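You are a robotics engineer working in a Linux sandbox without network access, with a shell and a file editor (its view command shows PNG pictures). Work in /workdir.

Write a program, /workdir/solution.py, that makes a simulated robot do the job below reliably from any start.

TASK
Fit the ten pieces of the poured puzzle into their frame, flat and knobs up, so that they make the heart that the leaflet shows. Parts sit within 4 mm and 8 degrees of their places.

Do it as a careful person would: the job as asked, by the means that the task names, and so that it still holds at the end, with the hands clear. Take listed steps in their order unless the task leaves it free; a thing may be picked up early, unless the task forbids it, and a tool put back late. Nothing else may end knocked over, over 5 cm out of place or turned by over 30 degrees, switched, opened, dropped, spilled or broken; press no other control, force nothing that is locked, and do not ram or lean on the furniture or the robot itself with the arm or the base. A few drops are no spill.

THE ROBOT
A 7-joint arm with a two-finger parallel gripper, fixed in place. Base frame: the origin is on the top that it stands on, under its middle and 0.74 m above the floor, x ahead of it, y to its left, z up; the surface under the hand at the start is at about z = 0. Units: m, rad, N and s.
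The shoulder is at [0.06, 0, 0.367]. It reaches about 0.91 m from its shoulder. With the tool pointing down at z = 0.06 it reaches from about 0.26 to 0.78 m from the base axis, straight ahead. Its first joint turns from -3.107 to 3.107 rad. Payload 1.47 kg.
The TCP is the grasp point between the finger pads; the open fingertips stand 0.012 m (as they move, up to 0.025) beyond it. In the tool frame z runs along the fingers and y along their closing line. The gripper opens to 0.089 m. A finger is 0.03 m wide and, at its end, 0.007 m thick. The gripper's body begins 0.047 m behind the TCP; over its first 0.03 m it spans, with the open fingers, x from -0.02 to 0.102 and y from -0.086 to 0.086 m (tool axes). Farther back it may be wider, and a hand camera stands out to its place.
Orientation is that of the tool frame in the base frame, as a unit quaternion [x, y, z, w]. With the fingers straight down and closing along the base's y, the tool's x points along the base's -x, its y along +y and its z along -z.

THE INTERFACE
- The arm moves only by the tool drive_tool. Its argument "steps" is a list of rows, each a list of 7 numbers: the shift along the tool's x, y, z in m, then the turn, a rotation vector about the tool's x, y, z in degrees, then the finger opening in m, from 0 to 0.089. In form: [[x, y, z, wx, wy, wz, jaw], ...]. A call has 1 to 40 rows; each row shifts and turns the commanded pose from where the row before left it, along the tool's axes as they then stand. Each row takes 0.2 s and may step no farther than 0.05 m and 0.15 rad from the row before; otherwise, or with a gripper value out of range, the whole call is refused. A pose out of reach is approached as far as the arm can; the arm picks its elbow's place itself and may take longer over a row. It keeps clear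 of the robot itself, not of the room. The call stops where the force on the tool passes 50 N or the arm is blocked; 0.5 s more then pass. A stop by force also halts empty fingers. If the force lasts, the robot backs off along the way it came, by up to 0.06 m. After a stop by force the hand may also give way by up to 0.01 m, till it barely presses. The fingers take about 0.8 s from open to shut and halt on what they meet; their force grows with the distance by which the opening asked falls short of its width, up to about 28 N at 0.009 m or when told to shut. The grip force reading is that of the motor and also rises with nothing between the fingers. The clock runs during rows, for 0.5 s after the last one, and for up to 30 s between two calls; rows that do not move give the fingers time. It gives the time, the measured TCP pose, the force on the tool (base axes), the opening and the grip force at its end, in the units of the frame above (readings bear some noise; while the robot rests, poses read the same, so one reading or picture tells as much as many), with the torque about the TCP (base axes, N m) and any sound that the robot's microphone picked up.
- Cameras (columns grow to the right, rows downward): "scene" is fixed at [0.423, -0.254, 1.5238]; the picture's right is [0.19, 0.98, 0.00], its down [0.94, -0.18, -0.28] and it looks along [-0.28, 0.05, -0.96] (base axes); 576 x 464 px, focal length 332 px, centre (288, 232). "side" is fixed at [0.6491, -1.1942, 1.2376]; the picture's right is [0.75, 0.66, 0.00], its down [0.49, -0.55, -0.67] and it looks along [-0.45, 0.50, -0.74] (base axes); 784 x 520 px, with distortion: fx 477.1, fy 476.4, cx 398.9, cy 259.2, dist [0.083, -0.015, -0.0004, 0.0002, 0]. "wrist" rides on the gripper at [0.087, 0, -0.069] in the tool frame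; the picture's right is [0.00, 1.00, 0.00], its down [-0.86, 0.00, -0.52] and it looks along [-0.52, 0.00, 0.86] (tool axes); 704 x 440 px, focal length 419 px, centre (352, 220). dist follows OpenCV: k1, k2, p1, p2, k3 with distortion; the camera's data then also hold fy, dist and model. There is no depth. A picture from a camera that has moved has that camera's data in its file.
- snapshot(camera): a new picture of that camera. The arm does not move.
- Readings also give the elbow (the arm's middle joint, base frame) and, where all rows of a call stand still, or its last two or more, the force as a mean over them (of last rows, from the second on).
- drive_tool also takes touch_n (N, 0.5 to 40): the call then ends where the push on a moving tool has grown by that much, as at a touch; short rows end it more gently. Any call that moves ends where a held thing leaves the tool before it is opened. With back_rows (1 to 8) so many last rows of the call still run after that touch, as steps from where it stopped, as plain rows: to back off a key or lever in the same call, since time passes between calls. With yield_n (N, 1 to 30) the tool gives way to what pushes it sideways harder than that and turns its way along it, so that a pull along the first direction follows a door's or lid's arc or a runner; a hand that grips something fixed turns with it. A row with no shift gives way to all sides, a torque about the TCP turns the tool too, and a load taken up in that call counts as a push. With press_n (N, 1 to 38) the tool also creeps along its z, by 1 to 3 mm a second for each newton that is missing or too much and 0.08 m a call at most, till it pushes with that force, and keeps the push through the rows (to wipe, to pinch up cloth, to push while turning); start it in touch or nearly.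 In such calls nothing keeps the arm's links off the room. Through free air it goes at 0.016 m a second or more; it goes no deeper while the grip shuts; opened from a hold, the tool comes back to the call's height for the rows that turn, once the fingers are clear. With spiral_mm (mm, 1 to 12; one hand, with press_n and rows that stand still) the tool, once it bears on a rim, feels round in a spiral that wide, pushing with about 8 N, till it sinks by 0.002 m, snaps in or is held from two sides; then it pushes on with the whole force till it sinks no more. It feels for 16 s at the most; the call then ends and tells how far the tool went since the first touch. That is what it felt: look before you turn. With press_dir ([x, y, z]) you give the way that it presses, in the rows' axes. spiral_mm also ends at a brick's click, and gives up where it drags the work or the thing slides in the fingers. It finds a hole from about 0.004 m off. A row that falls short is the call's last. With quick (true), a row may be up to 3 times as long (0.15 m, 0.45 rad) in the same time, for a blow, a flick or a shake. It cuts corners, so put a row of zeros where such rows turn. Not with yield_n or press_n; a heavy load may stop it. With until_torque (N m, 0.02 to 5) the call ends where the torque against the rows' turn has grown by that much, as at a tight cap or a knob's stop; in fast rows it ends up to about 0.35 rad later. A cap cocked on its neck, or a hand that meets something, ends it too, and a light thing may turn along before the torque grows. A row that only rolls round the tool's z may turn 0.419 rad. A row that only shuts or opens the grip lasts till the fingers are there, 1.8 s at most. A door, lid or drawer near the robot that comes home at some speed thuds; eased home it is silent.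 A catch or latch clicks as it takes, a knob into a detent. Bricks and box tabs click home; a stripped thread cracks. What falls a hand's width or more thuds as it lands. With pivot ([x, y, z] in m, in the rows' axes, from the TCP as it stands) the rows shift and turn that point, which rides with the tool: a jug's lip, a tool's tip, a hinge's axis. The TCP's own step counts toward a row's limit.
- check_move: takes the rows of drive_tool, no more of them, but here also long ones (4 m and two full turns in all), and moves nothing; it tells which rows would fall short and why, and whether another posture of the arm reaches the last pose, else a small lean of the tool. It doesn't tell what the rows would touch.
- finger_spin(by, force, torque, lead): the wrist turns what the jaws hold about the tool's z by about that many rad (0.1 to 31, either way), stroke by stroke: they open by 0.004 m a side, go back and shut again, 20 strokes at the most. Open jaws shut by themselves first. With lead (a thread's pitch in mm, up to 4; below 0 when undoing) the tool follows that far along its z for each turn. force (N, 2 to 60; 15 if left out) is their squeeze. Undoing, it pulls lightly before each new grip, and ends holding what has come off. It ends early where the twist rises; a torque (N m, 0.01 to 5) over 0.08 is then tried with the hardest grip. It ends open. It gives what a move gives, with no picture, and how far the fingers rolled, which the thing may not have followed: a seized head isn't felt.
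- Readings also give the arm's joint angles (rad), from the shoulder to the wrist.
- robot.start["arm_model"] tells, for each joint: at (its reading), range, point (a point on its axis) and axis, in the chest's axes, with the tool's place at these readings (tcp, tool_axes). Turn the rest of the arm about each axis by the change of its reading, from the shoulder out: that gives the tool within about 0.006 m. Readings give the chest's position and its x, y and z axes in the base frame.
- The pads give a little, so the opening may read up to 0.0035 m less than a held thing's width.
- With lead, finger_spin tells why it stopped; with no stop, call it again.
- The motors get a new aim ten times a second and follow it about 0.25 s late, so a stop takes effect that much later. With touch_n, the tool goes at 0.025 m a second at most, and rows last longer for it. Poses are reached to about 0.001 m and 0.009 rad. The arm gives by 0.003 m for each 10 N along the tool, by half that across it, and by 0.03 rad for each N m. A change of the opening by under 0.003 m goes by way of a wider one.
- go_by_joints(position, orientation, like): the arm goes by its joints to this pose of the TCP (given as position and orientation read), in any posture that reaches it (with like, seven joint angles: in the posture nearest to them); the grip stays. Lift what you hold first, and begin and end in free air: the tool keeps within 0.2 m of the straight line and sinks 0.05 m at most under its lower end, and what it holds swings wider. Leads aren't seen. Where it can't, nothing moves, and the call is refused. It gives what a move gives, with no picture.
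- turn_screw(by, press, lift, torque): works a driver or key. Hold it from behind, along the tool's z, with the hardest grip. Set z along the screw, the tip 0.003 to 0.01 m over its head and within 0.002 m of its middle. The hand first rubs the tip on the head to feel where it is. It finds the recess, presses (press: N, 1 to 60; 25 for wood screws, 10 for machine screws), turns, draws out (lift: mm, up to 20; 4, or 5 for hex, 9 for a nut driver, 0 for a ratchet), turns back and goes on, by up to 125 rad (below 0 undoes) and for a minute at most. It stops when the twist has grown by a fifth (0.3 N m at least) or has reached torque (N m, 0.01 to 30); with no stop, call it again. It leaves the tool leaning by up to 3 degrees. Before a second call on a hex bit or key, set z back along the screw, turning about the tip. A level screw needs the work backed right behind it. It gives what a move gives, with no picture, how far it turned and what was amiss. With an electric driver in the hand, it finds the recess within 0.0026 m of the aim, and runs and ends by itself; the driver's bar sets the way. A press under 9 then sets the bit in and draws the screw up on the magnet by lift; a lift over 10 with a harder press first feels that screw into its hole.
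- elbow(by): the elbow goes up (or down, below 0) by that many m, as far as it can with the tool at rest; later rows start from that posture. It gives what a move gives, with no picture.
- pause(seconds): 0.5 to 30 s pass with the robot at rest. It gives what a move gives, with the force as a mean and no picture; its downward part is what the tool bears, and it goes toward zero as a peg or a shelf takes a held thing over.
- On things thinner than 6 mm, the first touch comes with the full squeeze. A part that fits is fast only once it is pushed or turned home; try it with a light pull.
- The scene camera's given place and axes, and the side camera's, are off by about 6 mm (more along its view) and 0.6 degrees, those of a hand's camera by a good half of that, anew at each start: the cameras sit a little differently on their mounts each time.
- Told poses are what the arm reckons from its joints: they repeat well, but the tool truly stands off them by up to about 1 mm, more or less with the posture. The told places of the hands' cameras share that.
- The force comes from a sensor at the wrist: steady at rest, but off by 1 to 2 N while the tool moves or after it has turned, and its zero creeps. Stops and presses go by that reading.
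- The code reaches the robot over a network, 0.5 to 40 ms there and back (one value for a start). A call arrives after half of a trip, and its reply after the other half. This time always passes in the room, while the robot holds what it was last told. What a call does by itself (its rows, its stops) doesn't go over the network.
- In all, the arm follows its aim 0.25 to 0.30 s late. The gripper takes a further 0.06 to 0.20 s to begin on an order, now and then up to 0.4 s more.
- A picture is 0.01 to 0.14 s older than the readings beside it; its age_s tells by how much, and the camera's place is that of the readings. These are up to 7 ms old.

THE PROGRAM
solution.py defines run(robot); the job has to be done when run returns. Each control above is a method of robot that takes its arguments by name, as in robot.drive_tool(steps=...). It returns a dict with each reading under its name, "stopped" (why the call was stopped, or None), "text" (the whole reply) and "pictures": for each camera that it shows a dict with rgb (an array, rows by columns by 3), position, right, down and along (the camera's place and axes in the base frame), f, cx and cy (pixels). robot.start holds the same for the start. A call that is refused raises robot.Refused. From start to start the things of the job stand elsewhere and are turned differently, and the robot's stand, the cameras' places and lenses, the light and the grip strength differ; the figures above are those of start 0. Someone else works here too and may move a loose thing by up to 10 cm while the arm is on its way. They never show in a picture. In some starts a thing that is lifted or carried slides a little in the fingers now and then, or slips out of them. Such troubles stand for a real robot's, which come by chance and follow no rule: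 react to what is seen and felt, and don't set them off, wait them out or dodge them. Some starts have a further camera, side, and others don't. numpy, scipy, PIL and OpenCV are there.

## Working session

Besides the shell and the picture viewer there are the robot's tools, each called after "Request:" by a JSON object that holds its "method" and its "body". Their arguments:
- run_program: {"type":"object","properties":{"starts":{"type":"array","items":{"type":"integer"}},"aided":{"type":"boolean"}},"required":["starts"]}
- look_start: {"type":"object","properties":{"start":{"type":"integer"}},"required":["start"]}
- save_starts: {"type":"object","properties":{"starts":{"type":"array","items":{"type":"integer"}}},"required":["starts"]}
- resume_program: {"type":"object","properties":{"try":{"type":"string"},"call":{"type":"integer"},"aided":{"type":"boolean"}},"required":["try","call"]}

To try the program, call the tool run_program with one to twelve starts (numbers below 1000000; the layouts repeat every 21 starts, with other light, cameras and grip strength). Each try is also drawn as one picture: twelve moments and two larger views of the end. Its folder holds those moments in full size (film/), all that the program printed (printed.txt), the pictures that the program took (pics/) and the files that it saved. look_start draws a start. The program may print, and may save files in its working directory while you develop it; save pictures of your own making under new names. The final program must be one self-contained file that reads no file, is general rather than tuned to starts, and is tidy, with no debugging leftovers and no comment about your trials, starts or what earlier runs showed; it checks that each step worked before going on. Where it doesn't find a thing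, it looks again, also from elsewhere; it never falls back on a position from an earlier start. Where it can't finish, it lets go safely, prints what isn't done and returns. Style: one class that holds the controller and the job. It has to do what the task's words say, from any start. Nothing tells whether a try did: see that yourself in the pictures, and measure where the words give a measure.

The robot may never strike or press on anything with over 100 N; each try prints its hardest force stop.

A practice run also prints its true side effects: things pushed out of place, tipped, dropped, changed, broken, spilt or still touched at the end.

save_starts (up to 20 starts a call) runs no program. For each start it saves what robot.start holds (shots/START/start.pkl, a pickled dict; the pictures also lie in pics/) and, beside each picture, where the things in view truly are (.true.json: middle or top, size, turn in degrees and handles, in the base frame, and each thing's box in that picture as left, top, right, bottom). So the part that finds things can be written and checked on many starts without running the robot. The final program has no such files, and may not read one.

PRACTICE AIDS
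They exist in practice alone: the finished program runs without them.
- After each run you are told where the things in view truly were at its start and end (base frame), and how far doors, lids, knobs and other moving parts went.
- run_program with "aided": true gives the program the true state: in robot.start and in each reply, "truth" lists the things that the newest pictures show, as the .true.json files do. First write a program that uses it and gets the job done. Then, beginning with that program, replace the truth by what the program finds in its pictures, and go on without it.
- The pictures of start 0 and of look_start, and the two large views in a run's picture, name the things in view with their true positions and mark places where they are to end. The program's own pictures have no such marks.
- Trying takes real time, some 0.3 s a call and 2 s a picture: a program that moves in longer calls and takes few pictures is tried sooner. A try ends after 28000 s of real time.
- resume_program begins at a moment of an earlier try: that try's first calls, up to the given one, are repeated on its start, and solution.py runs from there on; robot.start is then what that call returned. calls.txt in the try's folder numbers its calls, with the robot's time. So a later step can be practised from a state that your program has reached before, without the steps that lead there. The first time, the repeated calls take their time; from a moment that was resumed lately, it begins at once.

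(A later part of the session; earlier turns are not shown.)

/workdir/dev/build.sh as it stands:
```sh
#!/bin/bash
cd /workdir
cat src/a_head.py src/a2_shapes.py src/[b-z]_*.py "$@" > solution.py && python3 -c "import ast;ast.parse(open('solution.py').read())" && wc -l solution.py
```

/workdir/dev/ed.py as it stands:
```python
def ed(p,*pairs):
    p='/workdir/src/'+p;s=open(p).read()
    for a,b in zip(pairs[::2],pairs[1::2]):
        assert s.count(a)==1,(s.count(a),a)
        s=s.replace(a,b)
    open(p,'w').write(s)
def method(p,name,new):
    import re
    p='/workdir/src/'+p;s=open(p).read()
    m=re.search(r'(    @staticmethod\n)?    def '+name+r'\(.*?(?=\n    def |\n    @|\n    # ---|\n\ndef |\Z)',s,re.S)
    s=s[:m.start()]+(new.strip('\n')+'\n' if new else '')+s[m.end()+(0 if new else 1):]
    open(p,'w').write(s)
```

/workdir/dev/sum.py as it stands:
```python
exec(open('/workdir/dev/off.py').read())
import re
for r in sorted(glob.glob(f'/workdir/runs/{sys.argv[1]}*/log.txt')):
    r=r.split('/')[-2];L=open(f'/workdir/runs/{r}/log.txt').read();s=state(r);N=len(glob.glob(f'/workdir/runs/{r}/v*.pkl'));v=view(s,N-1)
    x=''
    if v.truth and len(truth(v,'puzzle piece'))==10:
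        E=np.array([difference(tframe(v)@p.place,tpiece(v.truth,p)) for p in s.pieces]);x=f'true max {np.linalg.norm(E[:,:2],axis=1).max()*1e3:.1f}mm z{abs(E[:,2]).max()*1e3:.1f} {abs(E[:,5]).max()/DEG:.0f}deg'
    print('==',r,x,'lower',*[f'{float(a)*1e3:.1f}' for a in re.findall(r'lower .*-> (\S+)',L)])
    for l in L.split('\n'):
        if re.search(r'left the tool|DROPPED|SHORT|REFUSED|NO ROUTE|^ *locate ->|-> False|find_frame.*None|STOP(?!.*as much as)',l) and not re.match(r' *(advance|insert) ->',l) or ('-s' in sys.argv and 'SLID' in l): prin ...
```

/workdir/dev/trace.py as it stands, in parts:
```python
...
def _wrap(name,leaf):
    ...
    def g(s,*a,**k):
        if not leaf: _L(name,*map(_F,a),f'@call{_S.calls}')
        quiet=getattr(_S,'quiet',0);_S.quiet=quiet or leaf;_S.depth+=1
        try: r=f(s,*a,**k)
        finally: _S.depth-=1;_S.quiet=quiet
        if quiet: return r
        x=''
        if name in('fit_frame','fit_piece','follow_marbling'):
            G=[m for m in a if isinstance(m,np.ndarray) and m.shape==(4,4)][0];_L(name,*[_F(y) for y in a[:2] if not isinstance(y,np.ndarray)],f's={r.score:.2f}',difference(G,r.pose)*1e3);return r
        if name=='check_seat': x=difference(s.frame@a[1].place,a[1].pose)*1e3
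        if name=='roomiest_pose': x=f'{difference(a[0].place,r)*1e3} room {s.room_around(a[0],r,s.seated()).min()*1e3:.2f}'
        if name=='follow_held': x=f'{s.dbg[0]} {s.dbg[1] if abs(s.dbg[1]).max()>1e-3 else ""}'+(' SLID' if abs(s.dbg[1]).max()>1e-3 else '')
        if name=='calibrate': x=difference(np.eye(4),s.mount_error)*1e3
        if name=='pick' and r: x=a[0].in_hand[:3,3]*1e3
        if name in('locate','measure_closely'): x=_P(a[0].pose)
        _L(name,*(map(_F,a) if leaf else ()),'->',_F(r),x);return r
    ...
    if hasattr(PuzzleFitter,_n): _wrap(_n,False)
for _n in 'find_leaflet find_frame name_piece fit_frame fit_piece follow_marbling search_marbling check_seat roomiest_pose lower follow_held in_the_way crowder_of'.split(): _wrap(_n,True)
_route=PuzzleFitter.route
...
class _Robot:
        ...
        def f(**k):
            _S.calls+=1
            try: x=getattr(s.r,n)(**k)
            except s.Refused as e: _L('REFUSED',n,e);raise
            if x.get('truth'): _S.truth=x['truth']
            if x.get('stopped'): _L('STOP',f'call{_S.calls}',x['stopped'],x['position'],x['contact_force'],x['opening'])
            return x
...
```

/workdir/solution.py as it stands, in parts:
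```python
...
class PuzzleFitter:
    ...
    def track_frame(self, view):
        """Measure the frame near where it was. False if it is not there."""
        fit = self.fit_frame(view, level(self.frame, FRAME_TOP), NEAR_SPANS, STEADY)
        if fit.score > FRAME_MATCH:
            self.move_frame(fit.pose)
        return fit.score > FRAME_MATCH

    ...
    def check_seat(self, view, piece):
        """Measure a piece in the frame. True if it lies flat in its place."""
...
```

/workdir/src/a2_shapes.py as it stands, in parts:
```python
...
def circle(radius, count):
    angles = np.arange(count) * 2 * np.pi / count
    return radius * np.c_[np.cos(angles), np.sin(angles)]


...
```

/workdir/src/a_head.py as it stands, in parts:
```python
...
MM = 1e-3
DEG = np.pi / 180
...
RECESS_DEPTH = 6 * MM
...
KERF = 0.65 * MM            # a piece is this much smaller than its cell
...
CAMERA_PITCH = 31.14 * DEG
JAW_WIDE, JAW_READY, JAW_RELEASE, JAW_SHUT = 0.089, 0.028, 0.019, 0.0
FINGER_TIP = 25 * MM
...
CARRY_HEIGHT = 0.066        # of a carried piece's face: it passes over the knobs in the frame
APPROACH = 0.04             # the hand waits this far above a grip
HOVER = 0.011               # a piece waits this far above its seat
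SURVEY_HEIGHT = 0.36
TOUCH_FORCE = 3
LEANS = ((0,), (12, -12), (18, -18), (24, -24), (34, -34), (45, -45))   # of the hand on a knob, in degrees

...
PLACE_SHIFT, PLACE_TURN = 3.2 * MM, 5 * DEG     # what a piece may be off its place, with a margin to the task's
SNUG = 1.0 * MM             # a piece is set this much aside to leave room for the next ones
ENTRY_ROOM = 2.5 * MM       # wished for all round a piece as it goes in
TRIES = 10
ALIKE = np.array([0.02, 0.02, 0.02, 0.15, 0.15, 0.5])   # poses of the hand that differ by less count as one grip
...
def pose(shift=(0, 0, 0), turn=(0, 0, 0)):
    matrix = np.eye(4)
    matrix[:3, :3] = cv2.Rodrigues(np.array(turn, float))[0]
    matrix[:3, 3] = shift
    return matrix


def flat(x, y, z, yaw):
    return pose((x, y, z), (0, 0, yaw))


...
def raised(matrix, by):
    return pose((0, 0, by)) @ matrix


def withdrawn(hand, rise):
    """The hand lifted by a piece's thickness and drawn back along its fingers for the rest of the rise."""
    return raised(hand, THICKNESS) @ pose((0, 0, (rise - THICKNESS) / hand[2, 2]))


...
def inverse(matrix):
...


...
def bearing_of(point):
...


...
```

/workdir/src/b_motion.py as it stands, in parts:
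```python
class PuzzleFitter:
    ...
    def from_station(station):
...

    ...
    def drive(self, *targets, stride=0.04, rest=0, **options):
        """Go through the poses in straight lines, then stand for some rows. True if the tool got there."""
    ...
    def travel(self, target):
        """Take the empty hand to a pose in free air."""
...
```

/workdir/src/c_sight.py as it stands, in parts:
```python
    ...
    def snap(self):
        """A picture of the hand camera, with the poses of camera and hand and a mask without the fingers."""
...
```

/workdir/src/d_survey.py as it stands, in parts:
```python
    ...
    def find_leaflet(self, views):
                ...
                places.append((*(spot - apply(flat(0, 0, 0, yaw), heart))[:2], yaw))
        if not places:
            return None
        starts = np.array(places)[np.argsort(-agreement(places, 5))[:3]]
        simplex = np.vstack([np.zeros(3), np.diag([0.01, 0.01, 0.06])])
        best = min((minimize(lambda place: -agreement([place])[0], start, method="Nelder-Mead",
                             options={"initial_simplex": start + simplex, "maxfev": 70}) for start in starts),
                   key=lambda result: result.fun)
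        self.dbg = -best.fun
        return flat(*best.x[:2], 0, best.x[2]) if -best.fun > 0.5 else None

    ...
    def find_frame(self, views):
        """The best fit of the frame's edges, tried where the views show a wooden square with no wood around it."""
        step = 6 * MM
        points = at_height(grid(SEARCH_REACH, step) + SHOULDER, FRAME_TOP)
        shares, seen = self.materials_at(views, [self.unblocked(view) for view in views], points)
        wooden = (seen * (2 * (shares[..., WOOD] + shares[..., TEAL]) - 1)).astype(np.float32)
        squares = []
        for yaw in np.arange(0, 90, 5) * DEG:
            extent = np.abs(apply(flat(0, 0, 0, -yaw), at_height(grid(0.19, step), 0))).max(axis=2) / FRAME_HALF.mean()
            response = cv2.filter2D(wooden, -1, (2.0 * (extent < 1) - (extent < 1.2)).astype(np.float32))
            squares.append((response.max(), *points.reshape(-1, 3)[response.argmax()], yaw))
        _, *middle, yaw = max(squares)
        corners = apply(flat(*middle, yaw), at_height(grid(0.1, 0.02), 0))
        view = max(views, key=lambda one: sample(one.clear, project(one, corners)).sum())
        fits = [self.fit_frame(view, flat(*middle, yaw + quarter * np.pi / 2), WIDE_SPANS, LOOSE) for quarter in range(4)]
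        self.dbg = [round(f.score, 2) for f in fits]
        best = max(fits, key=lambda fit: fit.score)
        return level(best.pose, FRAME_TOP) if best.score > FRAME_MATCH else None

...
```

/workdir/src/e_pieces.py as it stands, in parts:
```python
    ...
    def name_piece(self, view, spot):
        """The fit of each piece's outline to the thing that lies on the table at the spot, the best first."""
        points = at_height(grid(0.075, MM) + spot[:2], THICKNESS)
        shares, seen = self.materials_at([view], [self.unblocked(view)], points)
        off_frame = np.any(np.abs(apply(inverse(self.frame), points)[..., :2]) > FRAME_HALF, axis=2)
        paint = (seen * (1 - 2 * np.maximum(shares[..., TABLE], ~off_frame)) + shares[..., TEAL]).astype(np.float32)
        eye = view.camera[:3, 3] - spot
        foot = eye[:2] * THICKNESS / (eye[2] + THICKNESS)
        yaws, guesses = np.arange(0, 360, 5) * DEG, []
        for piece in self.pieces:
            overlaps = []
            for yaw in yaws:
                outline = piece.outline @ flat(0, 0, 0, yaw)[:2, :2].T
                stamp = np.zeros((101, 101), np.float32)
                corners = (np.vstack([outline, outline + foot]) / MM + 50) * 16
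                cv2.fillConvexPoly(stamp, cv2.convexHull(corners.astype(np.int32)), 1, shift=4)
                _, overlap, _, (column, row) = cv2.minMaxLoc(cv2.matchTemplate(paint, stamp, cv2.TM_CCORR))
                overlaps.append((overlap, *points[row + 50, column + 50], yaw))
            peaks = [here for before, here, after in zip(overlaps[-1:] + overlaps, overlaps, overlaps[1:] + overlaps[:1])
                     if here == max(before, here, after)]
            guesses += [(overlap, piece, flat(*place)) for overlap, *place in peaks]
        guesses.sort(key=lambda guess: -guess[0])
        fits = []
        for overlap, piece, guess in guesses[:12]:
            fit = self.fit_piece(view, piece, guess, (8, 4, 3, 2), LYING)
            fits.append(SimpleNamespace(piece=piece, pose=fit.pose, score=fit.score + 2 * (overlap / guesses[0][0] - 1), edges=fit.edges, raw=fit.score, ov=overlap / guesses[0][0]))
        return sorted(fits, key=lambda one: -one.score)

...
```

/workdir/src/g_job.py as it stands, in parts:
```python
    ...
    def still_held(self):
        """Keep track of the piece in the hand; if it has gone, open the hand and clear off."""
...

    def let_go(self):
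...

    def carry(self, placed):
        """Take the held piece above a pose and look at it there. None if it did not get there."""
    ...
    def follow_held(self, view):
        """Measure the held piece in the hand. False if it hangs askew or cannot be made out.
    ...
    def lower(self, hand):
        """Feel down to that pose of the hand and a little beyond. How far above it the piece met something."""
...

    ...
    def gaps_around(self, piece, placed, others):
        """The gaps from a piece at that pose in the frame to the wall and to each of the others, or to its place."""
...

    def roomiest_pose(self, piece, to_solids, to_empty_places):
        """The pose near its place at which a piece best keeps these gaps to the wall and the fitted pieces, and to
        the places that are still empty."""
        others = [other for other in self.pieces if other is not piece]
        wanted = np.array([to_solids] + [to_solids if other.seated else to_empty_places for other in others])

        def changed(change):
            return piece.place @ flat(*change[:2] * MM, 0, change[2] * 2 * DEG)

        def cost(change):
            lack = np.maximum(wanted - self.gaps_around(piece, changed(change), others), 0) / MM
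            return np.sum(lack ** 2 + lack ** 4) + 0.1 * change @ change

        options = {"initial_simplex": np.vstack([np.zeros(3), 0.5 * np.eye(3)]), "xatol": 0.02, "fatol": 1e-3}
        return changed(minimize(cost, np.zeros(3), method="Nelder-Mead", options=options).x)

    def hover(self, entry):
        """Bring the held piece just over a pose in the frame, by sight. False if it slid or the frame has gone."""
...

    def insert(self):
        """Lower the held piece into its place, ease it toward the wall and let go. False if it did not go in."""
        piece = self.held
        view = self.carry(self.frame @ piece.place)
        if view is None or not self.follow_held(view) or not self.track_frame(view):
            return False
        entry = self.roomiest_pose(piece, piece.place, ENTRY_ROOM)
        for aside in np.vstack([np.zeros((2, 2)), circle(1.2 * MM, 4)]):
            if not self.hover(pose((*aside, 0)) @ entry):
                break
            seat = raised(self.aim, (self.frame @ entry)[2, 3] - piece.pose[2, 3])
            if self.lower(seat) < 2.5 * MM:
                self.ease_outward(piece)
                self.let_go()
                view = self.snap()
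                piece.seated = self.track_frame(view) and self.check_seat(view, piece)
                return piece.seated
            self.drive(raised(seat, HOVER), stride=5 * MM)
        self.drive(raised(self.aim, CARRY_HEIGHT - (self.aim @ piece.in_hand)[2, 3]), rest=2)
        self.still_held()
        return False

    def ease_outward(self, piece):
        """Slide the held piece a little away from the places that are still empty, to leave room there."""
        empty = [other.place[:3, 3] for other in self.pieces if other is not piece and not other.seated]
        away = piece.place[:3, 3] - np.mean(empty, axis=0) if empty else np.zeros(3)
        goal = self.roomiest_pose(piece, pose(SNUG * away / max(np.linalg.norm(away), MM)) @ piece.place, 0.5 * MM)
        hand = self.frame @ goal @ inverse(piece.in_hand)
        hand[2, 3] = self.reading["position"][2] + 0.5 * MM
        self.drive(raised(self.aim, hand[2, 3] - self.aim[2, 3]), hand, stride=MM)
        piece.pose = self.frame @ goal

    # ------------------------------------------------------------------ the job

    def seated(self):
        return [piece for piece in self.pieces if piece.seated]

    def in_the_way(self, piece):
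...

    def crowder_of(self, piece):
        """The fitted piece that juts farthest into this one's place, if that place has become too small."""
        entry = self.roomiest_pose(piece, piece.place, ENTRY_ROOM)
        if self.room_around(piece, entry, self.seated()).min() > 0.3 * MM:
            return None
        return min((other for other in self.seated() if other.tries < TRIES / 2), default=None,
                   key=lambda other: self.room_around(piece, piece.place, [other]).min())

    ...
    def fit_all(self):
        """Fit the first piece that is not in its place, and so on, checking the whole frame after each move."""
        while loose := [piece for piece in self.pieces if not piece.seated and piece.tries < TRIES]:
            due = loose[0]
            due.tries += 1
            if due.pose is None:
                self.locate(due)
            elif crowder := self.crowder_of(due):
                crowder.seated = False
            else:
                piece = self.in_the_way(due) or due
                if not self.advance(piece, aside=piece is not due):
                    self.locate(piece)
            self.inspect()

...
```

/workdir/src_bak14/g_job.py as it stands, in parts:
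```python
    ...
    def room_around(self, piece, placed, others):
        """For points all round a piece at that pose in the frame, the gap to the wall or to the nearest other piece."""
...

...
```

```bash
cd /workdir && cat > /tmp/e1.py <<'EOF'
exec(open('/workdir/dev/ed.py').read())
method('g_job.py','roomiest_pose','''
    def roomiest_pose(self, piece, to_solids, to_empty_places=-np.inf):
        """The pose near its place at which a piece best keeps these gaps, in the frame's axes."""
        others = [other for other in self.pieces if other is not piece]
        wanted = np.array([to_solids] + [to_solids if other.seated else to_empty_places for other in others])

        def changed(change):
            return piece.place @ flat(*change[:2] * MM, 0, change[2] * 2 * DEG)

        def cost(change):
            lack = np.maximum(wanted - self.gaps_around(piece, changed(change), others), 0) / MM
            return np.sum(lack ** 2 + lack ** 4) + 0.1 * change @ change

        options = {"initial_simplex": np.vstack([np.zeros(3), 0.5 * np.eye(3)]), "xatol": 0.02, "fatol": 1e-3}
        return changed(minimize(cost, np.zeros(3), method="Nelder-Mead", options=options).x)
''')
method('g_job.py','insert','''
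    def insert(self):
        """Lower the held piece into its place, ease it toward the wall and let go. False if it did not go in."""
        piece = self.held
        view = self.carry(self.frame @ piece.place)
        if view is None or not self.follow_held(view) or not self.track_frame(view):
            return False
        entry = self.roomiest_pose(piece, ENTRY_GAP)
        for aside in np.vstack([np.zeros((2, 2)), circle(1.2 * MM, 4)]):
            if not self.hover(pose((*aside, 0)) @ entry):
                break
            seat = raised(self.aim, (self.frame @ entry)[2, 3] - piece.pose[2, 3])
            if self.lower(seat) < RECESS_DEPTH / 2:
                self.ease_outward(piece)
                self.let_go()
                view = self.snap()
                piece.seated = self.track_frame(view) and self.check_seat(view, piece)
                return piece.seated
            self.drive(raised(seat, HOVER), stride=5 * MM)
        else:
            self.refit_neighbour(piece)
        self.drive(raised(self.aim, CARRY_HEIGHT - (self.aim @ piece.in_hand)[2, 3]), rest=2)
        self.still_held()
        return False
''')
method('g_job.py','ease_outward','''
    def ease_outward(self, piece):
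        """Slide the held piece a little away from the places that are still empty, to leave room there."""
        piece.pose = self.frame @ self.roomiest_pose(piece, SNUG_GAP, SPARE_GAP)
        hand = piece.pose @ inverse(piece.in_hand)
        hand[2, 3] = self.reading["position"][2] + 0.5 * MM
        self.drive(raised(self.aim, hand[2, 3] - self.aim[2, 3]), hand, stride=MM)

    def refit_neighbour(self, piece):
        """Have the fitted piece that juts farthest into this one's place, if any does, fitted anew."""
        others = [other for other in self.seated() if other.tries < TRIES / 2]
        gaps = self.gaps_around(piece, piece.place, others)[1:]
        if others and gaps.min() < KERF:
            others[gaps.argmin()].seated = False
''')
method('g_job.py','crowder_of','')
ed('g_job.py','''            elif crowder := self.crowder_of(due):
                crowder.seated = False
''','')
method('g_job.py','work','''
    def stand_clear(self):
        """Set down what the hand still holds, and take the hand up and away from the puzzle."""
        if self.held is not None:
            self.drive(raised(self.aim, -self.aim[2, 3]), stride=3 * MM, touch_n=TOUCH_FORCE)
            self.let_go()
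        if not self.travel(self.from_station([bearing_of(self.aim[:3, 3]), 0.33, SURVEY_HEIGHT, 0, 0, 0])):
            self.drive(withdrawn(self.aim, APPROACH), stride=0.015)

    def work(self):
        for stages in ((self.rise_from_start, self.explore, self.fit_all), (self.stand_clear,)):
            try:
                for stage in stages:
                    stage()
            except (RuntimeError, np.linalg.LinAlgError, self.robot.Refused) as trouble:
                print(f"Stopped early: {trouble}.")
        missing = [piece.name for piece in self.pieces if not piece.seated]
        print(f"Not in place: {', '.join(missing)}." if missing else "All ten pieces lie in their places.")
''')
ed('a_head.py','''SNUG = 1.0 * MM             # a piece is set this much aside to leave room for the next ones
ENTRY_ROOM = 2.5 * MM       # wished for all round a piece as it goes in
''','''ENTRY_GAP = 2.5 * MM        # wished for all round a piece as it goes in
SNUG_GAP = 0.8 * MM         # left to the wall and to the pieces fitted before
SPARE_GAP = 1.8 * MM        # left to the places of the pieces yet to come
''','(34, -34), (45, -45))','(34, -34), (45,))','JAW_WIDE, JAW_READY, JAW_RELEASE, JAW_SHUT = 0.089, 0.028','JAW_READY, JAW_RELEASE, JAW_SHUT = 0.028')
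ed('d_survey.py','        self.dbg = -best.fun\n','','        self.dbg = [round(f.score, 2) for f in fits]\n','')
ed('e_pieces.py',''', edges=fit.edges, raw=fit.score, ov=overlap / guesses[0][0]))''','))')
s=open('/workdir/dev/trace.py').read()
s=s.replace("s.room_around(","s.gaps_around(").replace(" crowder_of'"," refit_neighbour'")
open('/workdir/dev/trace.py','w').write(s)
EOF
python3 /tmp/e1.py && dev/build.sh dev/trace.py && tail -30 src/g_job.py
```

```text
1413 solution.py
            due.tries += 1
            if due.pose is None:
                self.locate(due)
            else:
                piece = self.in_the_way(due) or due
                if not self.advance(piece, aside=piece is not due):
                    self.locate(piece)
            self.inspect()

    def stand_clear(self):
        """Set down what the hand still holds, and take the hand up and away from the puzzle."""
        if self.held is not None:
            self.drive(raised(self.aim, -self.aim[2, 3]), stride=3 * MM, touch_n=TOUCH_FORCE)
            self.let_go()
        if not self.travel(self.from_station([bearing_of(self.aim[:3, 3]), 0.33, SURVEY_HEIGHT, 0, 0, 0])):
            self.drive(withdrawn(self.aim, APPROACH), stride=0.015)

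    def work(self):
        for stages in ((self.rise_from_start, self.explore, self.fit_all), (self.stand_clear,)):
            try:
                for stage in stages:
                    stage()
            except (RuntimeError, np.linalg.LinAlgError, self.robot.Refused) as trouble:
                print(f"Stopped early: {trouble}.")
        missing = [piece.name for piece in self.pieces if not piece.seated]
        print(f"Not in place: {', '.join(missing)}." if missing else "All ten pieces lie in their places.")


def run(robot):
    PuzzleFitter(robot).work()
```

Request:
{"method": "run_program", "body": {"starts": [105,106,107,108,109,110,111,112,113,114,115,119], "aided": false}}

```text
start 105: the program ran to its end; ended at 472 s after 294 calls; force stops 0; side effects: none; picture: runs/015_start105/film.png
truly, at the start (base frame, m): puzzle frame middle [0.473, 0.008, 0.013], turned -38.0 degrees; puzzle piece middle [0.762, -0.084, 0.012], turned 124.0 degrees; puzzle piece middle [0.524, -0.37, 0.012], turned -170.0 degrees; puzzle piece middle [0.306, 0.126, 0.012], turned 7.0 degrees; puzzle piece middle [0.345, 0.239, 0.012], turned -146.0 degrees; puzzle piece middle [0.334, -0.173, 0.012], turned -92.0 degrees; puzzle piece middle [0.302, 0.363, 0.012], turned 39.0 degrees; puzzle piece middle [0.68, -0.228, 0.012], turned 155.0 degrees; puzzle piece middle [0.582, -0.177, 0.012], turned -57.0 degrees; puzzle piece middle [0.202, 0.169, 0.012], turned -4.0 degrees; puzzle piece middle [0.446, -0.29, 0.012], turned -15.0 degrees; puzzle leaflet middle [0.623, 0.21, 0.133], turned -45.0 degrees
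truly, at the end (base frame, m): puzzle frame middle [0.473, 0.008, 0.013], turned -38.0 degrees; puzzle piece middle [0.443, 0.074, 0.032], turned -37.0 degrees; puzzle piece middle [0.48, 0.07, 0.032], turned -37.0 degrees; puzzle piece middle [0.464, 0.032, 0.032], turned -37.0 degrees; puzzle piece middle [0.421, -0.021, 0.032], turned -38.0 degrees; puzzle piece middle [0.426, 0.029, 0.032], turned -38.0 degrees; puzzle piece middle [0.492, -0.002, 0.032], turned -37.0 degrees; puzzle piece middle [0.459, -0.051, 0.032], turned -38.0 degrees; puzzle piece middle [0.522, 0.033, 0.032], turned -37.0 degrees; puzzle piece middle [0.518, -0.036, 0.032], turned -38.0 degrees; puzzle piece middle [0.553, 0.005, 0.032], turned -37.0 degrees; puzzle leaflet middle [0.623, 0.21, 0.133], turned -45.0 degrees
All ten pieces lie in their places.
clock 472.2 calls 294 pics 97 cpu 50 tries [1, 1, 1, 1, 1, 1, 1, 2, 1, 1]

start 106: the program ran to its end; ended at 501 s after 301 calls; force stops 0; side effects: none; picture: runs/015_start106/film.png
truly, at the start (base frame, m): puzzle frame middle [0.308, -0.099, 0.013], turned -78.0 degrees; puzzle piece middle [0.237, -0.291, 0.012], turned -161.0 degrees; puzzle piece middle [0.416, -0.458, 0.012], turned -3.0 degrees; puzzle piece middle [0.486, 0.205, 0.012], turned -97.0 degrees; puzzle piece middle [0.301, 0.216, 0.012], turned -40.0 degrees; puzzle piece middle [0.409, 0.098, 0.012], turned 17.0 degrees; puzzle piece middle [0.3, 0.113, 0.012], turned -101.0 degrees; puzzle piece middle [0.083, -0.276, 0.012], turned -63.0 degrees; puzzle piece middle [0.41, -0.332, 0.012], turned -38.0 degrees; puzzle piece middle [0.226, -0.409, 0.012], turned -28.0 degrees; puzzle leaflet middle [0.594, -0.102, 0.133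], turned -91.0 degrees
truly, at the end (base frame, m): puzzle frame middle [0.308, -0.099, 0.013], turned -78.0 degrees; puzzle piece middle [0.327, -0.028, 0.032], turned -78.0 degrees; puzzle piece middle [0.353, -0.056, 0.032], turned -77.0 degrees; puzzle piece middle [0.318, -0.075, 0.032], turned -77.0 degrees; puzzle piece middle [0.25, -0.088, 0.032], turned -78.0 degrees; puzzle piece middle [0.286, -0.054, 0.032], turned -78.0 degrees; puzzle piece middle [0.317, -0.119, 0.032], turned -78.0 degrees; puzzle piece middle [0.26, -0.136, 0.032], turned -78.0 degrees; puzzle piece middle [0.363, -0.112, 0.032], turned -78.0 degrees; puzzle piece middle [0.315, -0.162, 0.032], turned -78.0 degrees; puzzle piece middle [0.367, -0.153, 0.032], turned -78.0 degrees; puzzle leaflet middle [0.594, -0.102, 0.133], turned -91.0 degrees
All ten pieces lie in their places.
clock 501.2 calls 301 pics 98 cpu 60 tries [1, 1, 2, 2, 1, 1, 1, 1, 1, 1]

start 107: the program ran to its end; ended at 472 s after 299 calls; force stops 0; side effects: none; picture: runs/015_start107/film.png
truly, at the start (base frame, m): puzzle frame middle [0.417, 0.101, 0.013], turned 102.0 degrees; puzzle piece middle [0.719, 0.395, 0.012], turned 101.0 degrees; puzzle piece middle [0.639, 0.283, 0.012], turned 125.0 degrees; puzzle piece middle [0.409, 0.322, 0.012], turned 95.0 degrees; puzzle piece middle [0.149, 0.351, 0.012], turned -11.0 degrees; puzzle piece middle [0.073, 0.454, 0.012], turned -143.0 degrees; puzzle piece middle [0.162, 0.242, 0.012], turned 154.0 degrees; puzzle piece middle [0.496, 0.348, 0.012], turned 180.0 degrees; puzzle piece middle [0.597, 0.029, 0.012], turned -3.0 degrees; puzzle piece middle [0.318, 0.372, 0.012], turned -65.0 degrees; puzzle piece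 middle [0.612, 0.157, 0.012], turned -52.0 degrees; puzzle leaflet middle [0.389, 0.542, 0.133], turned -1.0 degrees
truly, at the end (base frame, m): puzzle frame middle [0.417, 0.101, 0.013], turned 102.0 degrees; puzzle piece middle [0.398, 0.03, 0.032], turned 102.0 degrees; puzzle piece middle [0.372, 0.058, 0.032], turned 101.0 degrees; puzzle piece middle [0.408, 0.077, 0.032], turned 103.0 degrees; puzzle piece middle [0.475, 0.09, 0.032], turned 101.0 degrees; puzzle piece middle [0.439, 0.055, 0.032], turned 102.0 degrees; puzzle piece middle [0.408, 0.12, 0.032], turned 101.0 degrees; puzzle piece middle [0.467, 0.137, 0.032], turned 101.0 degrees; puzzle piece middle [0.363, 0.113, 0.032], turned 102.0 degrees; puzzle piece middle [0.41, 0.162, 0.032], turned 103.0 degrees; puzzle piece middle [0.359, 0.155, 0.032], turned 102.0 degrees
All ten pieces lie in their places.
clock 471.9 calls 299 pics 101 cpu 54 tries [1, 1, 1, 1, 1, 1, 2, 1, 1, 1]

start 108: the program ran to its end; ended at 509 s after 318 calls; force stops 0; side effects: none; picture: runs/015_start108/film.png
truly, at the start (base frame, m): puzzle frame middle [0.393, -0.053, 0.013], turned -48.0 degrees; puzzle piece middle [0.458, -0.243, 0.012], turned 138.0 degrees; puzzle piece middle [0.602, -0.156, 0.012], turned -60.0 degrees; puzzle piece middle [0.219, -0.136, 0.012], turned -133.0 degrees; puzzle piece middle [0.276, 0.063, 0.012], turned 137.0 degrees; puzzle piece middle [0.24, 0.136, 0.012], turned -134.0 degrees; puzzle piece middle [0.278, 0.253, 0.012], turned 12.0 degrees; puzzle piece middle [0.415, -0.38, 0.012], turned -29.0 degrees; puzzle piece middle [0.319, -0.346, 0.012], turned 16.0 degrees; puzzle piece middle [0.204, 0.006, 0.012], turned 19.0 degrees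; puzzle piece middle [0.626, -0.297, 0.012], turned -85.0 degrees; puzzle leaflet middle [0.578, 0.1, 0.133], turned -45.0 degrees
truly, at the end (base frame, m): puzzle frame middle [0.393, -0.053, 0.013], turned -48.0 degrees; puzzle piece middle [0.374, 0.017, 0.032], turned -48.0 degrees; puzzle piece middle [0.41, 0.006, 0.032], turned -48.0 degrees; puzzle piece middle [0.39, -0.027, 0.032], turned -48.0 degrees; puzzle piece middle [0.337, -0.072, 0.032], turned -48.0 degrees; puzzle piece middle [0.351, -0.024, 0.032], turned -48.0 degrees; puzzle piece middle [0.411, -0.065, 0.032], turned -48.0 degrees; puzzle piece middle [0.369, -0.109, 0.032], turned -47.0 degrees; puzzle piece middle [0.448, -0.038, 0.032], turned -49.0 degrees; puzzle piece middle [0.43, -0.104, 0.032], turned -48.0 degrees; puzzle piece middle [0.471, -0.073, 0.032], turned -48.0 degrees; puzzle leaflet middle [0.578, 0.1, 0.133], turned -45.0 degrees
All ten pieces lie in their places.
clock 508.8 calls 318 pics 106 cpu 58 tries [1, 1, 1, 2, 1, 2, 1, 1, 1, 1]

start 109: the program ran to its end; ended at 548 s after 344 calls; force stops 0; side effects: none; picture: runs/015_start109/film.png
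truly, at the start (base frame, m): puzzle frame middle [0.3, 0.325, 0.013], turned 0.0 degrees; puzzle piece middle [0.632, 0.443, 0.012], turned 151.0 degrees; puzzle piece middle [0.577, 0.109, 0.012], turned -31.0 degrees; puzzle piece middle [0.173, 0.135, 0.012], turned 48.0 degrees; puzzle piece middle [0.117, 0.282, 0.012], turned -139.0 degrees; puzzle piece middle [-0.067, 0.335, 0.012], turned 174.0 degrees; puzzle piece middle [0.017, 0.501, 0.012], turned 149.0 degrees; puzzle piece middle [0.517, 0.292, 0.012], turned -36.0 degrees; puzzle piece middle [0.497, 0.202, 0.012], turned -11.0 degrees; puzzle piece middle [0.362, 0.126, 0.012], turned 16.0 degrees; puzzle piece middle [0.507, 0.407, 0.012], turned -156.0 degrees; puzzle leaflet middle [0.3, 0.589, 0.133], turned 0.0 degrees
truly, at the end (base frame, m): puzzle frame middle [0.3, 0.325, 0.013], turned 0.0 degrees; puzzle piece middle [0.235, 0.357, 0.032], turned 0.0 degrees; puzzle piece middle [0.266, 0.378, 0.032], turned 0.0 degrees; puzzle piece middle [0.278, 0.339, 0.032], turned 1.0 degrees; puzzle piece middle [0.277, 0.271, 0.032], turned 0.0 degrees; puzzle piece middle [0.25, 0.313, 0.032], turned 0.0 degrees; puzzle piece middle [0.321, 0.33, 0.032], turned 1.0 degrees; puzzle piece middle [0.326, 0.27, 0.032], turned 0.0 degrees; puzzle piece middle [0.324, 0.376, 0.032], turned 0.0 degrees; puzzle piece middle [0.362, 0.319, 0.032], turned 0.0 degrees; puzzle piece middle [0.367, 0.371, 0.032], turned -1.0 degrees; puzzle leaflet middle [0.3, 0.589, 0.133], turned 0.0 degrees
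All ten pieces lie in their places.
clock 547.9 calls 344 pics 114 cpu 66 tries [1, 1, 1, 1, 1, 2, 3, 2, 1, 1]

start 110: the program ran to its end; ended at 507 s after 312 calls; force stops 0; side effects: none; picture: runs/015_start110/film.png
truly, at the start (base frame, m): puzzle frame middle [0.394, 0.343, 0.013], turned 3.0 degrees; puzzle piece middle [0.742, 0.402, 0.012], turned -13.0 degrees; puzzle piece middle [0.568, 0.346, 0.012], turned -147.0 degrees; puzzle piece middle [0.265, 0.142, 0.012], turned 42.0 degrees; puzzle piece middle [0.208, 0.401, 0.012], turned -80.0 degrees; puzzle piece middle [0.407, 0.165, 0.012], turned -113.0 degrees; puzzle piece middle [0.089, 0.356, 0.012], turned 135.0 degrees; puzzle piece middle [0.741, 0.142, 0.012], turned 6.0 degrees; puzzle piece middle [0.624, 0.259, 0.012], turned 98.0 degrees; puzzle piece middle [0.094, 0.492, 0.012], turned -163.0 degrees; puzzle piece middle [0.658, 0.408, 0.012], turned 86.0 degrees; puzzle leaflet middle [0.414, 0.583, 0.133], turned -1.0 degrees
truly, at the end (base frame, m): puzzle frame middle [0.394, 0.343, 0.013], turned 3.0 degrees; puzzle piece middle [0.328, 0.372, 0.032], turned 3.0 degrees; puzzle piece middle [0.359, 0.395, 0.032], turned 3.0 degrees; puzzle piece middle [0.372, 0.356, 0.032], turned 4.0 degrees; puzzle piece middle [0.375, 0.288, 0.032], turned 3.0 degrees; puzzle piece middle [0.346, 0.329, 0.032], turned 4.0 degrees; puzzle piece middle [0.416, 0.348, 0.032], turned 4.0 degrees; puzzle piece middle [0.423, 0.29, 0.032], turned 4.0 degrees; puzzle piece middle [0.415, 0.395, 0.032], turned 3.0 degrees; puzzle piece middle [0.457, 0.34, 0.032], turned 3.0 degrees; puzzle piece middle [0.457, 0.394, 0.032], turned 4.0 degrees
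All ten pieces lie in their places.
clock 506.7 calls 312 pics 104 cpu 58 tries [1, 1, 1, 1, 1, 1, 2, 2, 1, 1]

start 111: the program ran to its end; ended at 565 s after 345 calls; force stops 0; side effects: none; picture: runs/015_start111/film.png
truly, at the start (base frame, m): puzzle frame middle [0.461, 0.275, 0.013], turned 7.0 degrees; puzzle piece middle [0.669, 0.381, 0.012], turned -79.0 degrees; puzzle piece middle [0.643, 0.175, 0.012], turned 43.0 degrees; puzzle piece middle [0.259, 0.285, 0.012], turned -80.0 degrees; puzzle piece middle [0.083, 0.375, 0.012], turned -106.0 degrees; puzzle piece middle [0.325, 0.072, 0.012], turned -114.0 degrees; puzzle piece middle [0.249, 0.375, 0.012], turned 168.0 degrees; puzzle piece middle [0.646, 0.277, 0.012], turned -159.0 degrees; puzzle piece middle [0.548, 0.053, 0.012], turned 137.0 degrees; puzzle piece middle [0.127, 0.239, 0.012], turned 107.0 degrees; puzzle piece middle [0.797, 0.107, 0.012], turned 71.0 degrees; puzzle leaflet middle [0.529, 0.54, 0.133], turned -3.0 degrees
truly, at the end (base frame, m): puzzle frame middle [0.461, 0.275, 0.013], turned 7.0 degrees; puzzle piece middle [0.394, 0.3, 0.032], turned 6.0 degrees; puzzle piece middle [0.423, 0.325, 0.032], turned 6.0 degrees; puzzle piece middle [0.438, 0.286, 0.032], turned 8.0 degrees; puzzle piece middle [0.445, 0.218, 0.032], turned 7.0 degrees; puzzle piece middle [0.414, 0.258, 0.032], turned 7.0 degrees; puzzle piece middle [0.482, 0.282, 0.032], turned 7.0 degrees; puzzle piece middle [0.493, 0.224, 0.032], turned 7.0 degrees; puzzle piece middle [0.479, 0.328, 0.032], turned 6.0 degrees; puzzle piece middle [0.524, 0.276, 0.032], turned 7.0 degrees; puzzle piece middle [0.522, 0.329, 0.032], turned 6.0 degrees
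All ten pieces lie in their places.
clock 565.1 calls 345 pics 110 cpu 63 tries [1, 2, 1, 2, 1, 1, 2, 2, 1, 1]

start 112: the program ran to its end; ended at 488 s after 306 calls; force stops 0; side effects: none; picture: runs/015_start112/film.png
truly, at the start (base frame, m): puzzle frame middle [0.379, -0.098, 0.013], turned -46.0 degrees; puzzle piece middle [0.443, -0.28, 0.012], turned 66.0 degrees; puzzle piece middle [0.543, -0.212, 0.012], turned -120.0 degrees; puzzle piece middle [0.557, -0.04, 0.012], turned 101.0 degrees; puzzle piece middle [0.233, 0.143, 0.012], turned -139.0 degrees; puzzle piece middle [0.295, 0.338, 0.012], turned 77.0 degrees; puzzle piece middle [0.214, 0.248, 0.012], turned 135.0 degrees; puzzle piece middle [0.687, -0.208, 0.012], turned 60.0 degrees; puzzle piece middle [0.314, 0.083, 0.012], turned -3.0 degrees; puzzle piece middle [0.172, 0.054, 0.012], turned 46.0 degrees; puzzle piece middle [0.545, -0.378, 0.012], turned -111.0 degrees
truly, at the end (base frame, m): puzzle frame middle [0.379, -0.098, 0.013], turned -46.0 degrees; puzzle piece middle [0.358, -0.028, 0.032], turned -46.0 degrees; puzzle piece middle [0.395, -0.038, 0.032], turned -45.0 degrees; puzzle piece middle [0.375, -0.073, 0.032], turned -44.0 degrees; puzzle piece middle [0.325, -0.119, 0.032], turned -46.0 degrees; puzzle piece middle [0.336, -0.07, 0.032], turned -46.0 degrees; puzzle piece middle [0.398, -0.11, 0.032], turned -46.0 degrees; puzzle piece middle [0.358, -0.155, 0.032], turned -46.0 degrees; puzzle piece middle [0.432, -0.079, 0.032], turned -46.0 degrees; puzzle piece middle [0.418, -0.147, 0.032], turned -46.0 degrees; puzzle piece middle [0.458, -0.114, 0.032], turned -46.0 degrees; puzzle leaflet middle [0.59, 0.164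, 0.133], turned -46.0 degrees
All ten pieces lie in their places.
clock 487.6 calls 306 pics 101 cpu 52 tries [1, 1, 1, 2, 1, 1, 1, 1, 1, 1]

start 113: the program ran to its end; ended at 499 s after 307 calls; force stops 0; side effects: none; picture: runs/015_start113/film.png
truly, at the start (base frame, m): puzzle frame middle [0.424, 0.002, 0.013], turned -40.0 degrees; puzzle piece middle [0.742, -0.143, 0.012], turned 143.0 degrees; puzzle piece middle [0.493, -0.205, 0.012], turned -119.0 degrees; puzzle piece middle [0.297, -0.15, 0.012], turned -12.0 degrees; puzzle piece middle [0.261, 0.296, 0.012], turned -106.0 degrees; puzzle piece middle [0.225, 0.085, 0.012], turned -81.0 degrees; puzzle piece middle [0.375, 0.325, 0.012], turned -113.0 degrees; puzzle piece middle [0.656, -0.049, 0.012], turned -77.0 degrees; puzzle piece middle [0.415, -0.288, 0.012], turned 149.0 degrees; puzzle piece middle [0.312, 0.204, 0.012], turned 14.0 degrees; puzzle piece middle [0.657, -0.215, 0.012], turned 128.0 degrees; puzzle leaflet middle [0.628, 0.204, 0.133], turned -45.0 degrees
truly, at the end (base frame, m): puzzle frame middle [0.424, 0.002, 0.013], turned -40.0 degrees; puzzle piece middle [0.396, 0.069, 0.032], turned -39.0 degrees; puzzle piece middle [0.433, 0.063, 0.032], turned -39.0 degrees; puzzle piece middle [0.416, 0.027, 0.032], turned -39.0 degrees; puzzle piece middle [0.372, -0.025, 0.032], turned -40.0 degrees; puzzle piece middle [0.378, 0.024, 0.032], turned -40.0 degrees; puzzle piece middle [0.443, -0.008, 0.032], turned -40.0 degrees; puzzle piece middle [0.409, -0.057, 0.032], turned -40.0 degrees; puzzle piece middle [0.475, 0.025, 0.032], turned -39.0 degrees; puzzle piece middle [0.468, -0.043, 0.032], turned -40.0 degrees; puzzle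 piece middle [0.504, -0.006, 0.032], turned -40.0 degrees; puzzle leaflet middle [0.628, 0.204, 0.133], turned -45.0 degrees
All ten pieces lie in their places.
clock 498.8 calls 307 pics 102 cpu 58 tries [1, 2, 2, 1, 1, 1, 1, 1, 1, 1]

start 114: the program ran to its end; ended at 504 s after 308 calls; force stops 0; side effects: none; picture: runs/015_start114/film.png
truly, at the start (base frame, m): puzzle frame middle [0.408, 0.35, 0.013], turned 6.0 degrees; puzzle piece middle [0.689, 0.122, 0.012], turned -138.0 degrees; puzzle piece middle [0.474, 0.146, 0.012], turned 152.0 degrees; puzzle piece middle [0.352, 0.158, 0.012], turned -153.0 degrees; puzzle piece middle [0.077, 0.434, 0.012], turned -157.0 degrees; puzzle piece middle [0.215, 0.248, 0.012], turned -33.0 degrees; puzzle piece middle [0.119, 0.334, 0.012], turned -151.0 degrees; puzzle piece middle [0.595, 0.398, 0.012], turned -171.0 degrees; puzzle piece middle [0.749, 0.403, 0.012], turned -86.0 degrees; puzzle piece middle [0.001, 0.324, 0.012], turned -57.0 degrees; puzzle piece middle [0.633, 0.236, 0.012], turned -24.0 degrees
truly, at the end (base frame, m): puzzle frame middle [0.408, 0.35, 0.013], turned 6.0 degrees; puzzle piece middle [0.339, 0.375, 0.032], turned 7.0 degrees; puzzle piece middle [0.37, 0.399, 0.032], turned 6.0 degrees; puzzle piece middle [0.384, 0.363, 0.032], turned 6.0 degrees; puzzle piece middle [0.39, 0.294, 0.032], turned 6.0 degrees; puzzle piece middle [0.36, 0.333, 0.032], turned 6.0 degrees; puzzle piece middle [0.428, 0.357, 0.032], turned 7.0 degrees; puzzle piece middle [0.44, 0.298, 0.032], turned 6.0 degrees; puzzle piece middle [0.426, 0.402, 0.032], turned 6.0 degrees; puzzle piece middle [0.47, 0.35, 0.032], turned 6.0 degrees; puzzle piece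 middle [0.468, 0.401, 0.032], turned 6.0 degrees
All ten pieces lie in their places.
clock 503.7 calls 308 pics 103 cpu 55 tries [1, 1, 1, 1, 1, 1, 1, 1, 1, 2]

start 115: the program ran to its end; ended at 496 s after 320 calls; force stops 0; side effects: none; picture: runs/015_start115/film.png
truly, at the start (base frame, m): puzzle frame middle [0.413, 0.074, 0.013], turned -39.0 degrees; puzzle piece middle [0.713, -0.119, 0.012], turned -33.0 degrees; puzzle piece middle [0.536, -0.098, 0.012], turned 74.0 degrees; puzzle piece middle [0.174, 0.055, 0.012], turned 6.0 degrees; puzzle piece middle [0.198, 0.311, 0.012], turned 64.0 degrees; puzzle piece middle [0.308, -0.076, 0.012], turned 29.0 degrees; puzzle piece middle [0.199, 0.161, 0.012], turned 54.0 degrees; puzzle piece middle [0.651, -0.054, 0.012], turned -100.0 degrees; puzzle piece middle [0.443, -0.255, 0.012], turned -81.0 degrees; puzzle piece middle [0.282, 0.196, 0.012], turned 25.0 degrees; puzzle piece middle [0.384, -0.141, 0.012], turned 44.0 degrees; puzzle leaflet middle [0.636, 0.201, 0.133], turned -46.0 degrees
truly, at the end (base frame, m): puzzle frame middle [0.413, 0.074, 0.013], turned -39.0 degrees; puzzle piece middle [0.383, 0.14, 0.032], turned -40.0 degrees; puzzle piece middle [0.421, 0.136, 0.032], turned -39.0 degrees; puzzle piece middle [0.405, 0.1, 0.032], turned -40.0 degrees; puzzle piece middle [0.36, 0.047, 0.032], turned -39.0 degrees; puzzle piece middle [0.367, 0.097, 0.032], turned -40.0 degrees; puzzle piece middle [0.431, 0.064, 0.032], turned -40.0 degrees; puzzle piece middle [0.398, 0.015, 0.032], turned -38.0 degrees; puzzle piece middle [0.463, 0.097, 0.032], turned -39.0 degrees; puzzle piece middle [0.456, 0.029, 0.032], turned -39.0 degrees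; puzzle piece middle [0.492, 0.069, 0.032], turned -40.0 degrees; puzzle leaflet middle [0.636, 0.201, 0.133], turned -46.0 degrees
All ten pieces lie in their places.
clock 495.9 calls 320 pics 105 cpu 58 tries [1, 1, 1, 1, 2, 2, 1, 1, 1, 1]

start 119: the program ran to its end; ended at 649 s after 398 calls; force stops 0; side effects: none; picture: runs/015_start119/film.png
truly, at the start (base frame, m): puzzle frame middle [0.444, -0.037, 0.013], turned -47.0 degrees; puzzle piece middle [0.766, -0.204, 0.012], turned 149.0 degrees; puzzle piece middle [0.673, -0.231, 0.012], turned 150.0 degrees; puzzle piece middle [0.324, -0.176, 0.012], turned -143.0 degrees; puzzle piece middle [0.386, 0.144, 0.012], turned 118.0 degrees; puzzle piece middle [0.31, 0.078, 0.012], turned -69.0 degrees; puzzle piece middle [0.219, 0.237, 0.012], turned 91.0 degrees; puzzle piece middle [0.598, -0.136, 0.012], turned -76.0 degrees; puzzle piece middle [0.399, -0.301, 0.012], turned 142.0 degrees; puzzle piece middle [0.185, -0.06, 0.012], turned -1.0 degrees; puzzle piece middle [0.588, -0.373, 0.012], turned 115.0 degrees; puzzle leaflet middle [0.628, 0.134, 0.133], turned -45.0 degrees
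truly, at the end (base frame, m): puzzle frame middle [0.444, -0.037, 0.013], turned -47.0 degrees; puzzle piece middle [0.424, 0.033, 0.032], turned -46.0 degrees; puzzle piece middle [0.462, 0.024, 0.032], turned -46.0 degrees; puzzle piece middle [0.441, -0.011, 0.032], turned -47.0 degrees; puzzle piece middle [0.39, -0.057, 0.032], turned -47.0 degrees; puzzle piece middle [0.402, -0.008, 0.032], turned -47.0 degrees; puzzle piece middle [0.463, -0.049, 0.032], turned -46.0 degrees; puzzle piece middle [0.422, -0.093, 0.032], turned -47.0 degrees; puzzle piece middle [0.498, -0.02, 0.032], turned -46.0 degrees; puzzle piece middle [0.482, -0.087, 0.032], turned -47.0 degrees; puzzle piece middle [0.524, -0.054, 0.032], turned -47.0 degrees; puzzle leaflet middle [0.628, 0.134, 0.133], turned -45.0 degrees
All ten pieces lie in their places.
clock 649.1 calls 398 pics 128 cpu 82 tries [1, 1, 1, 3, 1, 1, 2, 1, 4, 1]
```

```bash
cd /workdir; ls runs/015_start119 | grep -v '^v[0-9]'; cat runs/015_start119/printed.txt | head -5; python3 dev/sum.py 015 | cut -c1-220; grep -h -o "0.0025 ->.*room.*" runs/015*/log.txt | awk '{print $NF}' | sort -n | head -8 | tr '\n' ' '
```

```text
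calls.txt
film
film.png
log.txt
pics
printed.txt
solution.py
state.pkl
All ten pieces lie in their places.
clock 649.1 calls 398 pics 128 cpu 82 tries [1, 1, 1, 3, 1, 1, 2, 1, 4, 1]
== 015_start105  lower -0.7 0.3 -0.3 -0.6 0.5 -0.8 -0.0 2.8 1.5 0.2 -0.4
    follow_held #75 -> False [0.71 0.67 0.67 0.68 0.69 0.72] [ 0.42 -0.43 1.17 -32.35 59.25 -2.03] SLID
== 015_start106  lower -0.3 -1.1 -0.9 0.0 -0.6 -0.5 -0.1 1.3 0.7 -0.8
    pick -> False 
   locate -> True (381.6 188.9 8.0 y21.7 t0.0)
    STOP call148 stopped in row 15: the arm was blocked (arm near the robot's body); the commanded pose is now the measured one [0.211, 0.179, 0.0862] [-0.2, 0.0, -0.3] 0.0276
    pick -> False 
   locate -> True (187.2 190.7 8.0 y-45.4 t0.0)
== 015_start107  lower -1.1 -0.1 -1.2 -0.5 -0.9 0.1 -0.4 0.9 0.3 -0.3 1.0
== 015_start108  lower -0.7 0.0 -1.1 -1.1 -0.4 -0.1 -0.8 -0.5 0.2 1.0 -0.0 0.2
== 015_start109  lower -0.5 0.3 0.1 -0.9 -1.4 -0.6 -0.7 -0.2 -0.1 0.7 0.3 -0.1
    pick -> False 
   locate -> True (617.2 381.8 8.0 y147.1 t0.0)
    STOP call263 stopped in row 14: the held thing left the tool; the commanded pose is now the measured one [0.4166, 0.3877, 0.0928] [0.1, -0.5, -0.2] 0.0
   locate -> True (449.3 395.8 8.0 y-91.7 t0.0)
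== 015_start110  lower 0.8 -0.3 0.1 0.2 -0.5 0.9 -0.6 -0.9 0.1 1.5 0.1 -0.1
== 015_start111  lower -0.5 -0.4 0.3 -0.6 0.2 0.8 -0.1 -0.0 -0.6 0.2 1.0 -1.2 0.1
    STOP call99 stopped in row 23: the held thing left the tool; the commanded pose is now the measured one [0.4911, 0.2338, 0.0929] [0.3, -0.2, -0.2] 0.0
   locate -> True (525.3 242.7 34.0 y-29.9 t0.0)
== 015_start112  lower 2.5 -0.8 -1.1 -0.7 0.1 0.3 -0.6 0.0 1.9 -0.2 -0.8
== 015_start113  lower -0.1 -0.9 -0.6 0.4 0.1 0.8 0.7 -0.5 1.0 -0.2 0.3
    pick -> False 
   locate -> True (616.6 -122.6 8.0 y-46.6 t0.0)
== 015_start114  lower 0.3 0.5 -0.8 0.6 -0.2 -0.9 0.3 1.8 1.6 0.2 -0.4
== 015_start115  lower -0.3 -0.4 -0.4 -0.6 -0.1 0.1 -1.2 -0.6 0.0 1.5 1.0 -0.5
== 015_start119  lower -0.0 0.3 0.3 -0.7 -0.8 0.0 -0.1 -0.1 0.5 3.4 1.1 0.0
    park -> False 
   locate -> True (260.8 -239.8 8.0 y-23.2 t0.0)
    pick -> False 
   locate -> True (258.0 -238.5 8.0 y-23.2 t0.0)
    pick -> False 
   locate -> True (673.0 -232.8 11.7 y156.3 t3.5)
    STOP call337 stopped in row 15: the held thing left the tool; the commanded pose is now the measured one [0.5746, -0.1019, 0.0931] [-0.3, 0.1, -0.2] 0.0
   locate -> True (591.5 -133.1 8.0 y-162.0 t0.0)
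0.26 0.48 0.71 0.79 0.81 0.82 0.88 0.91 
```

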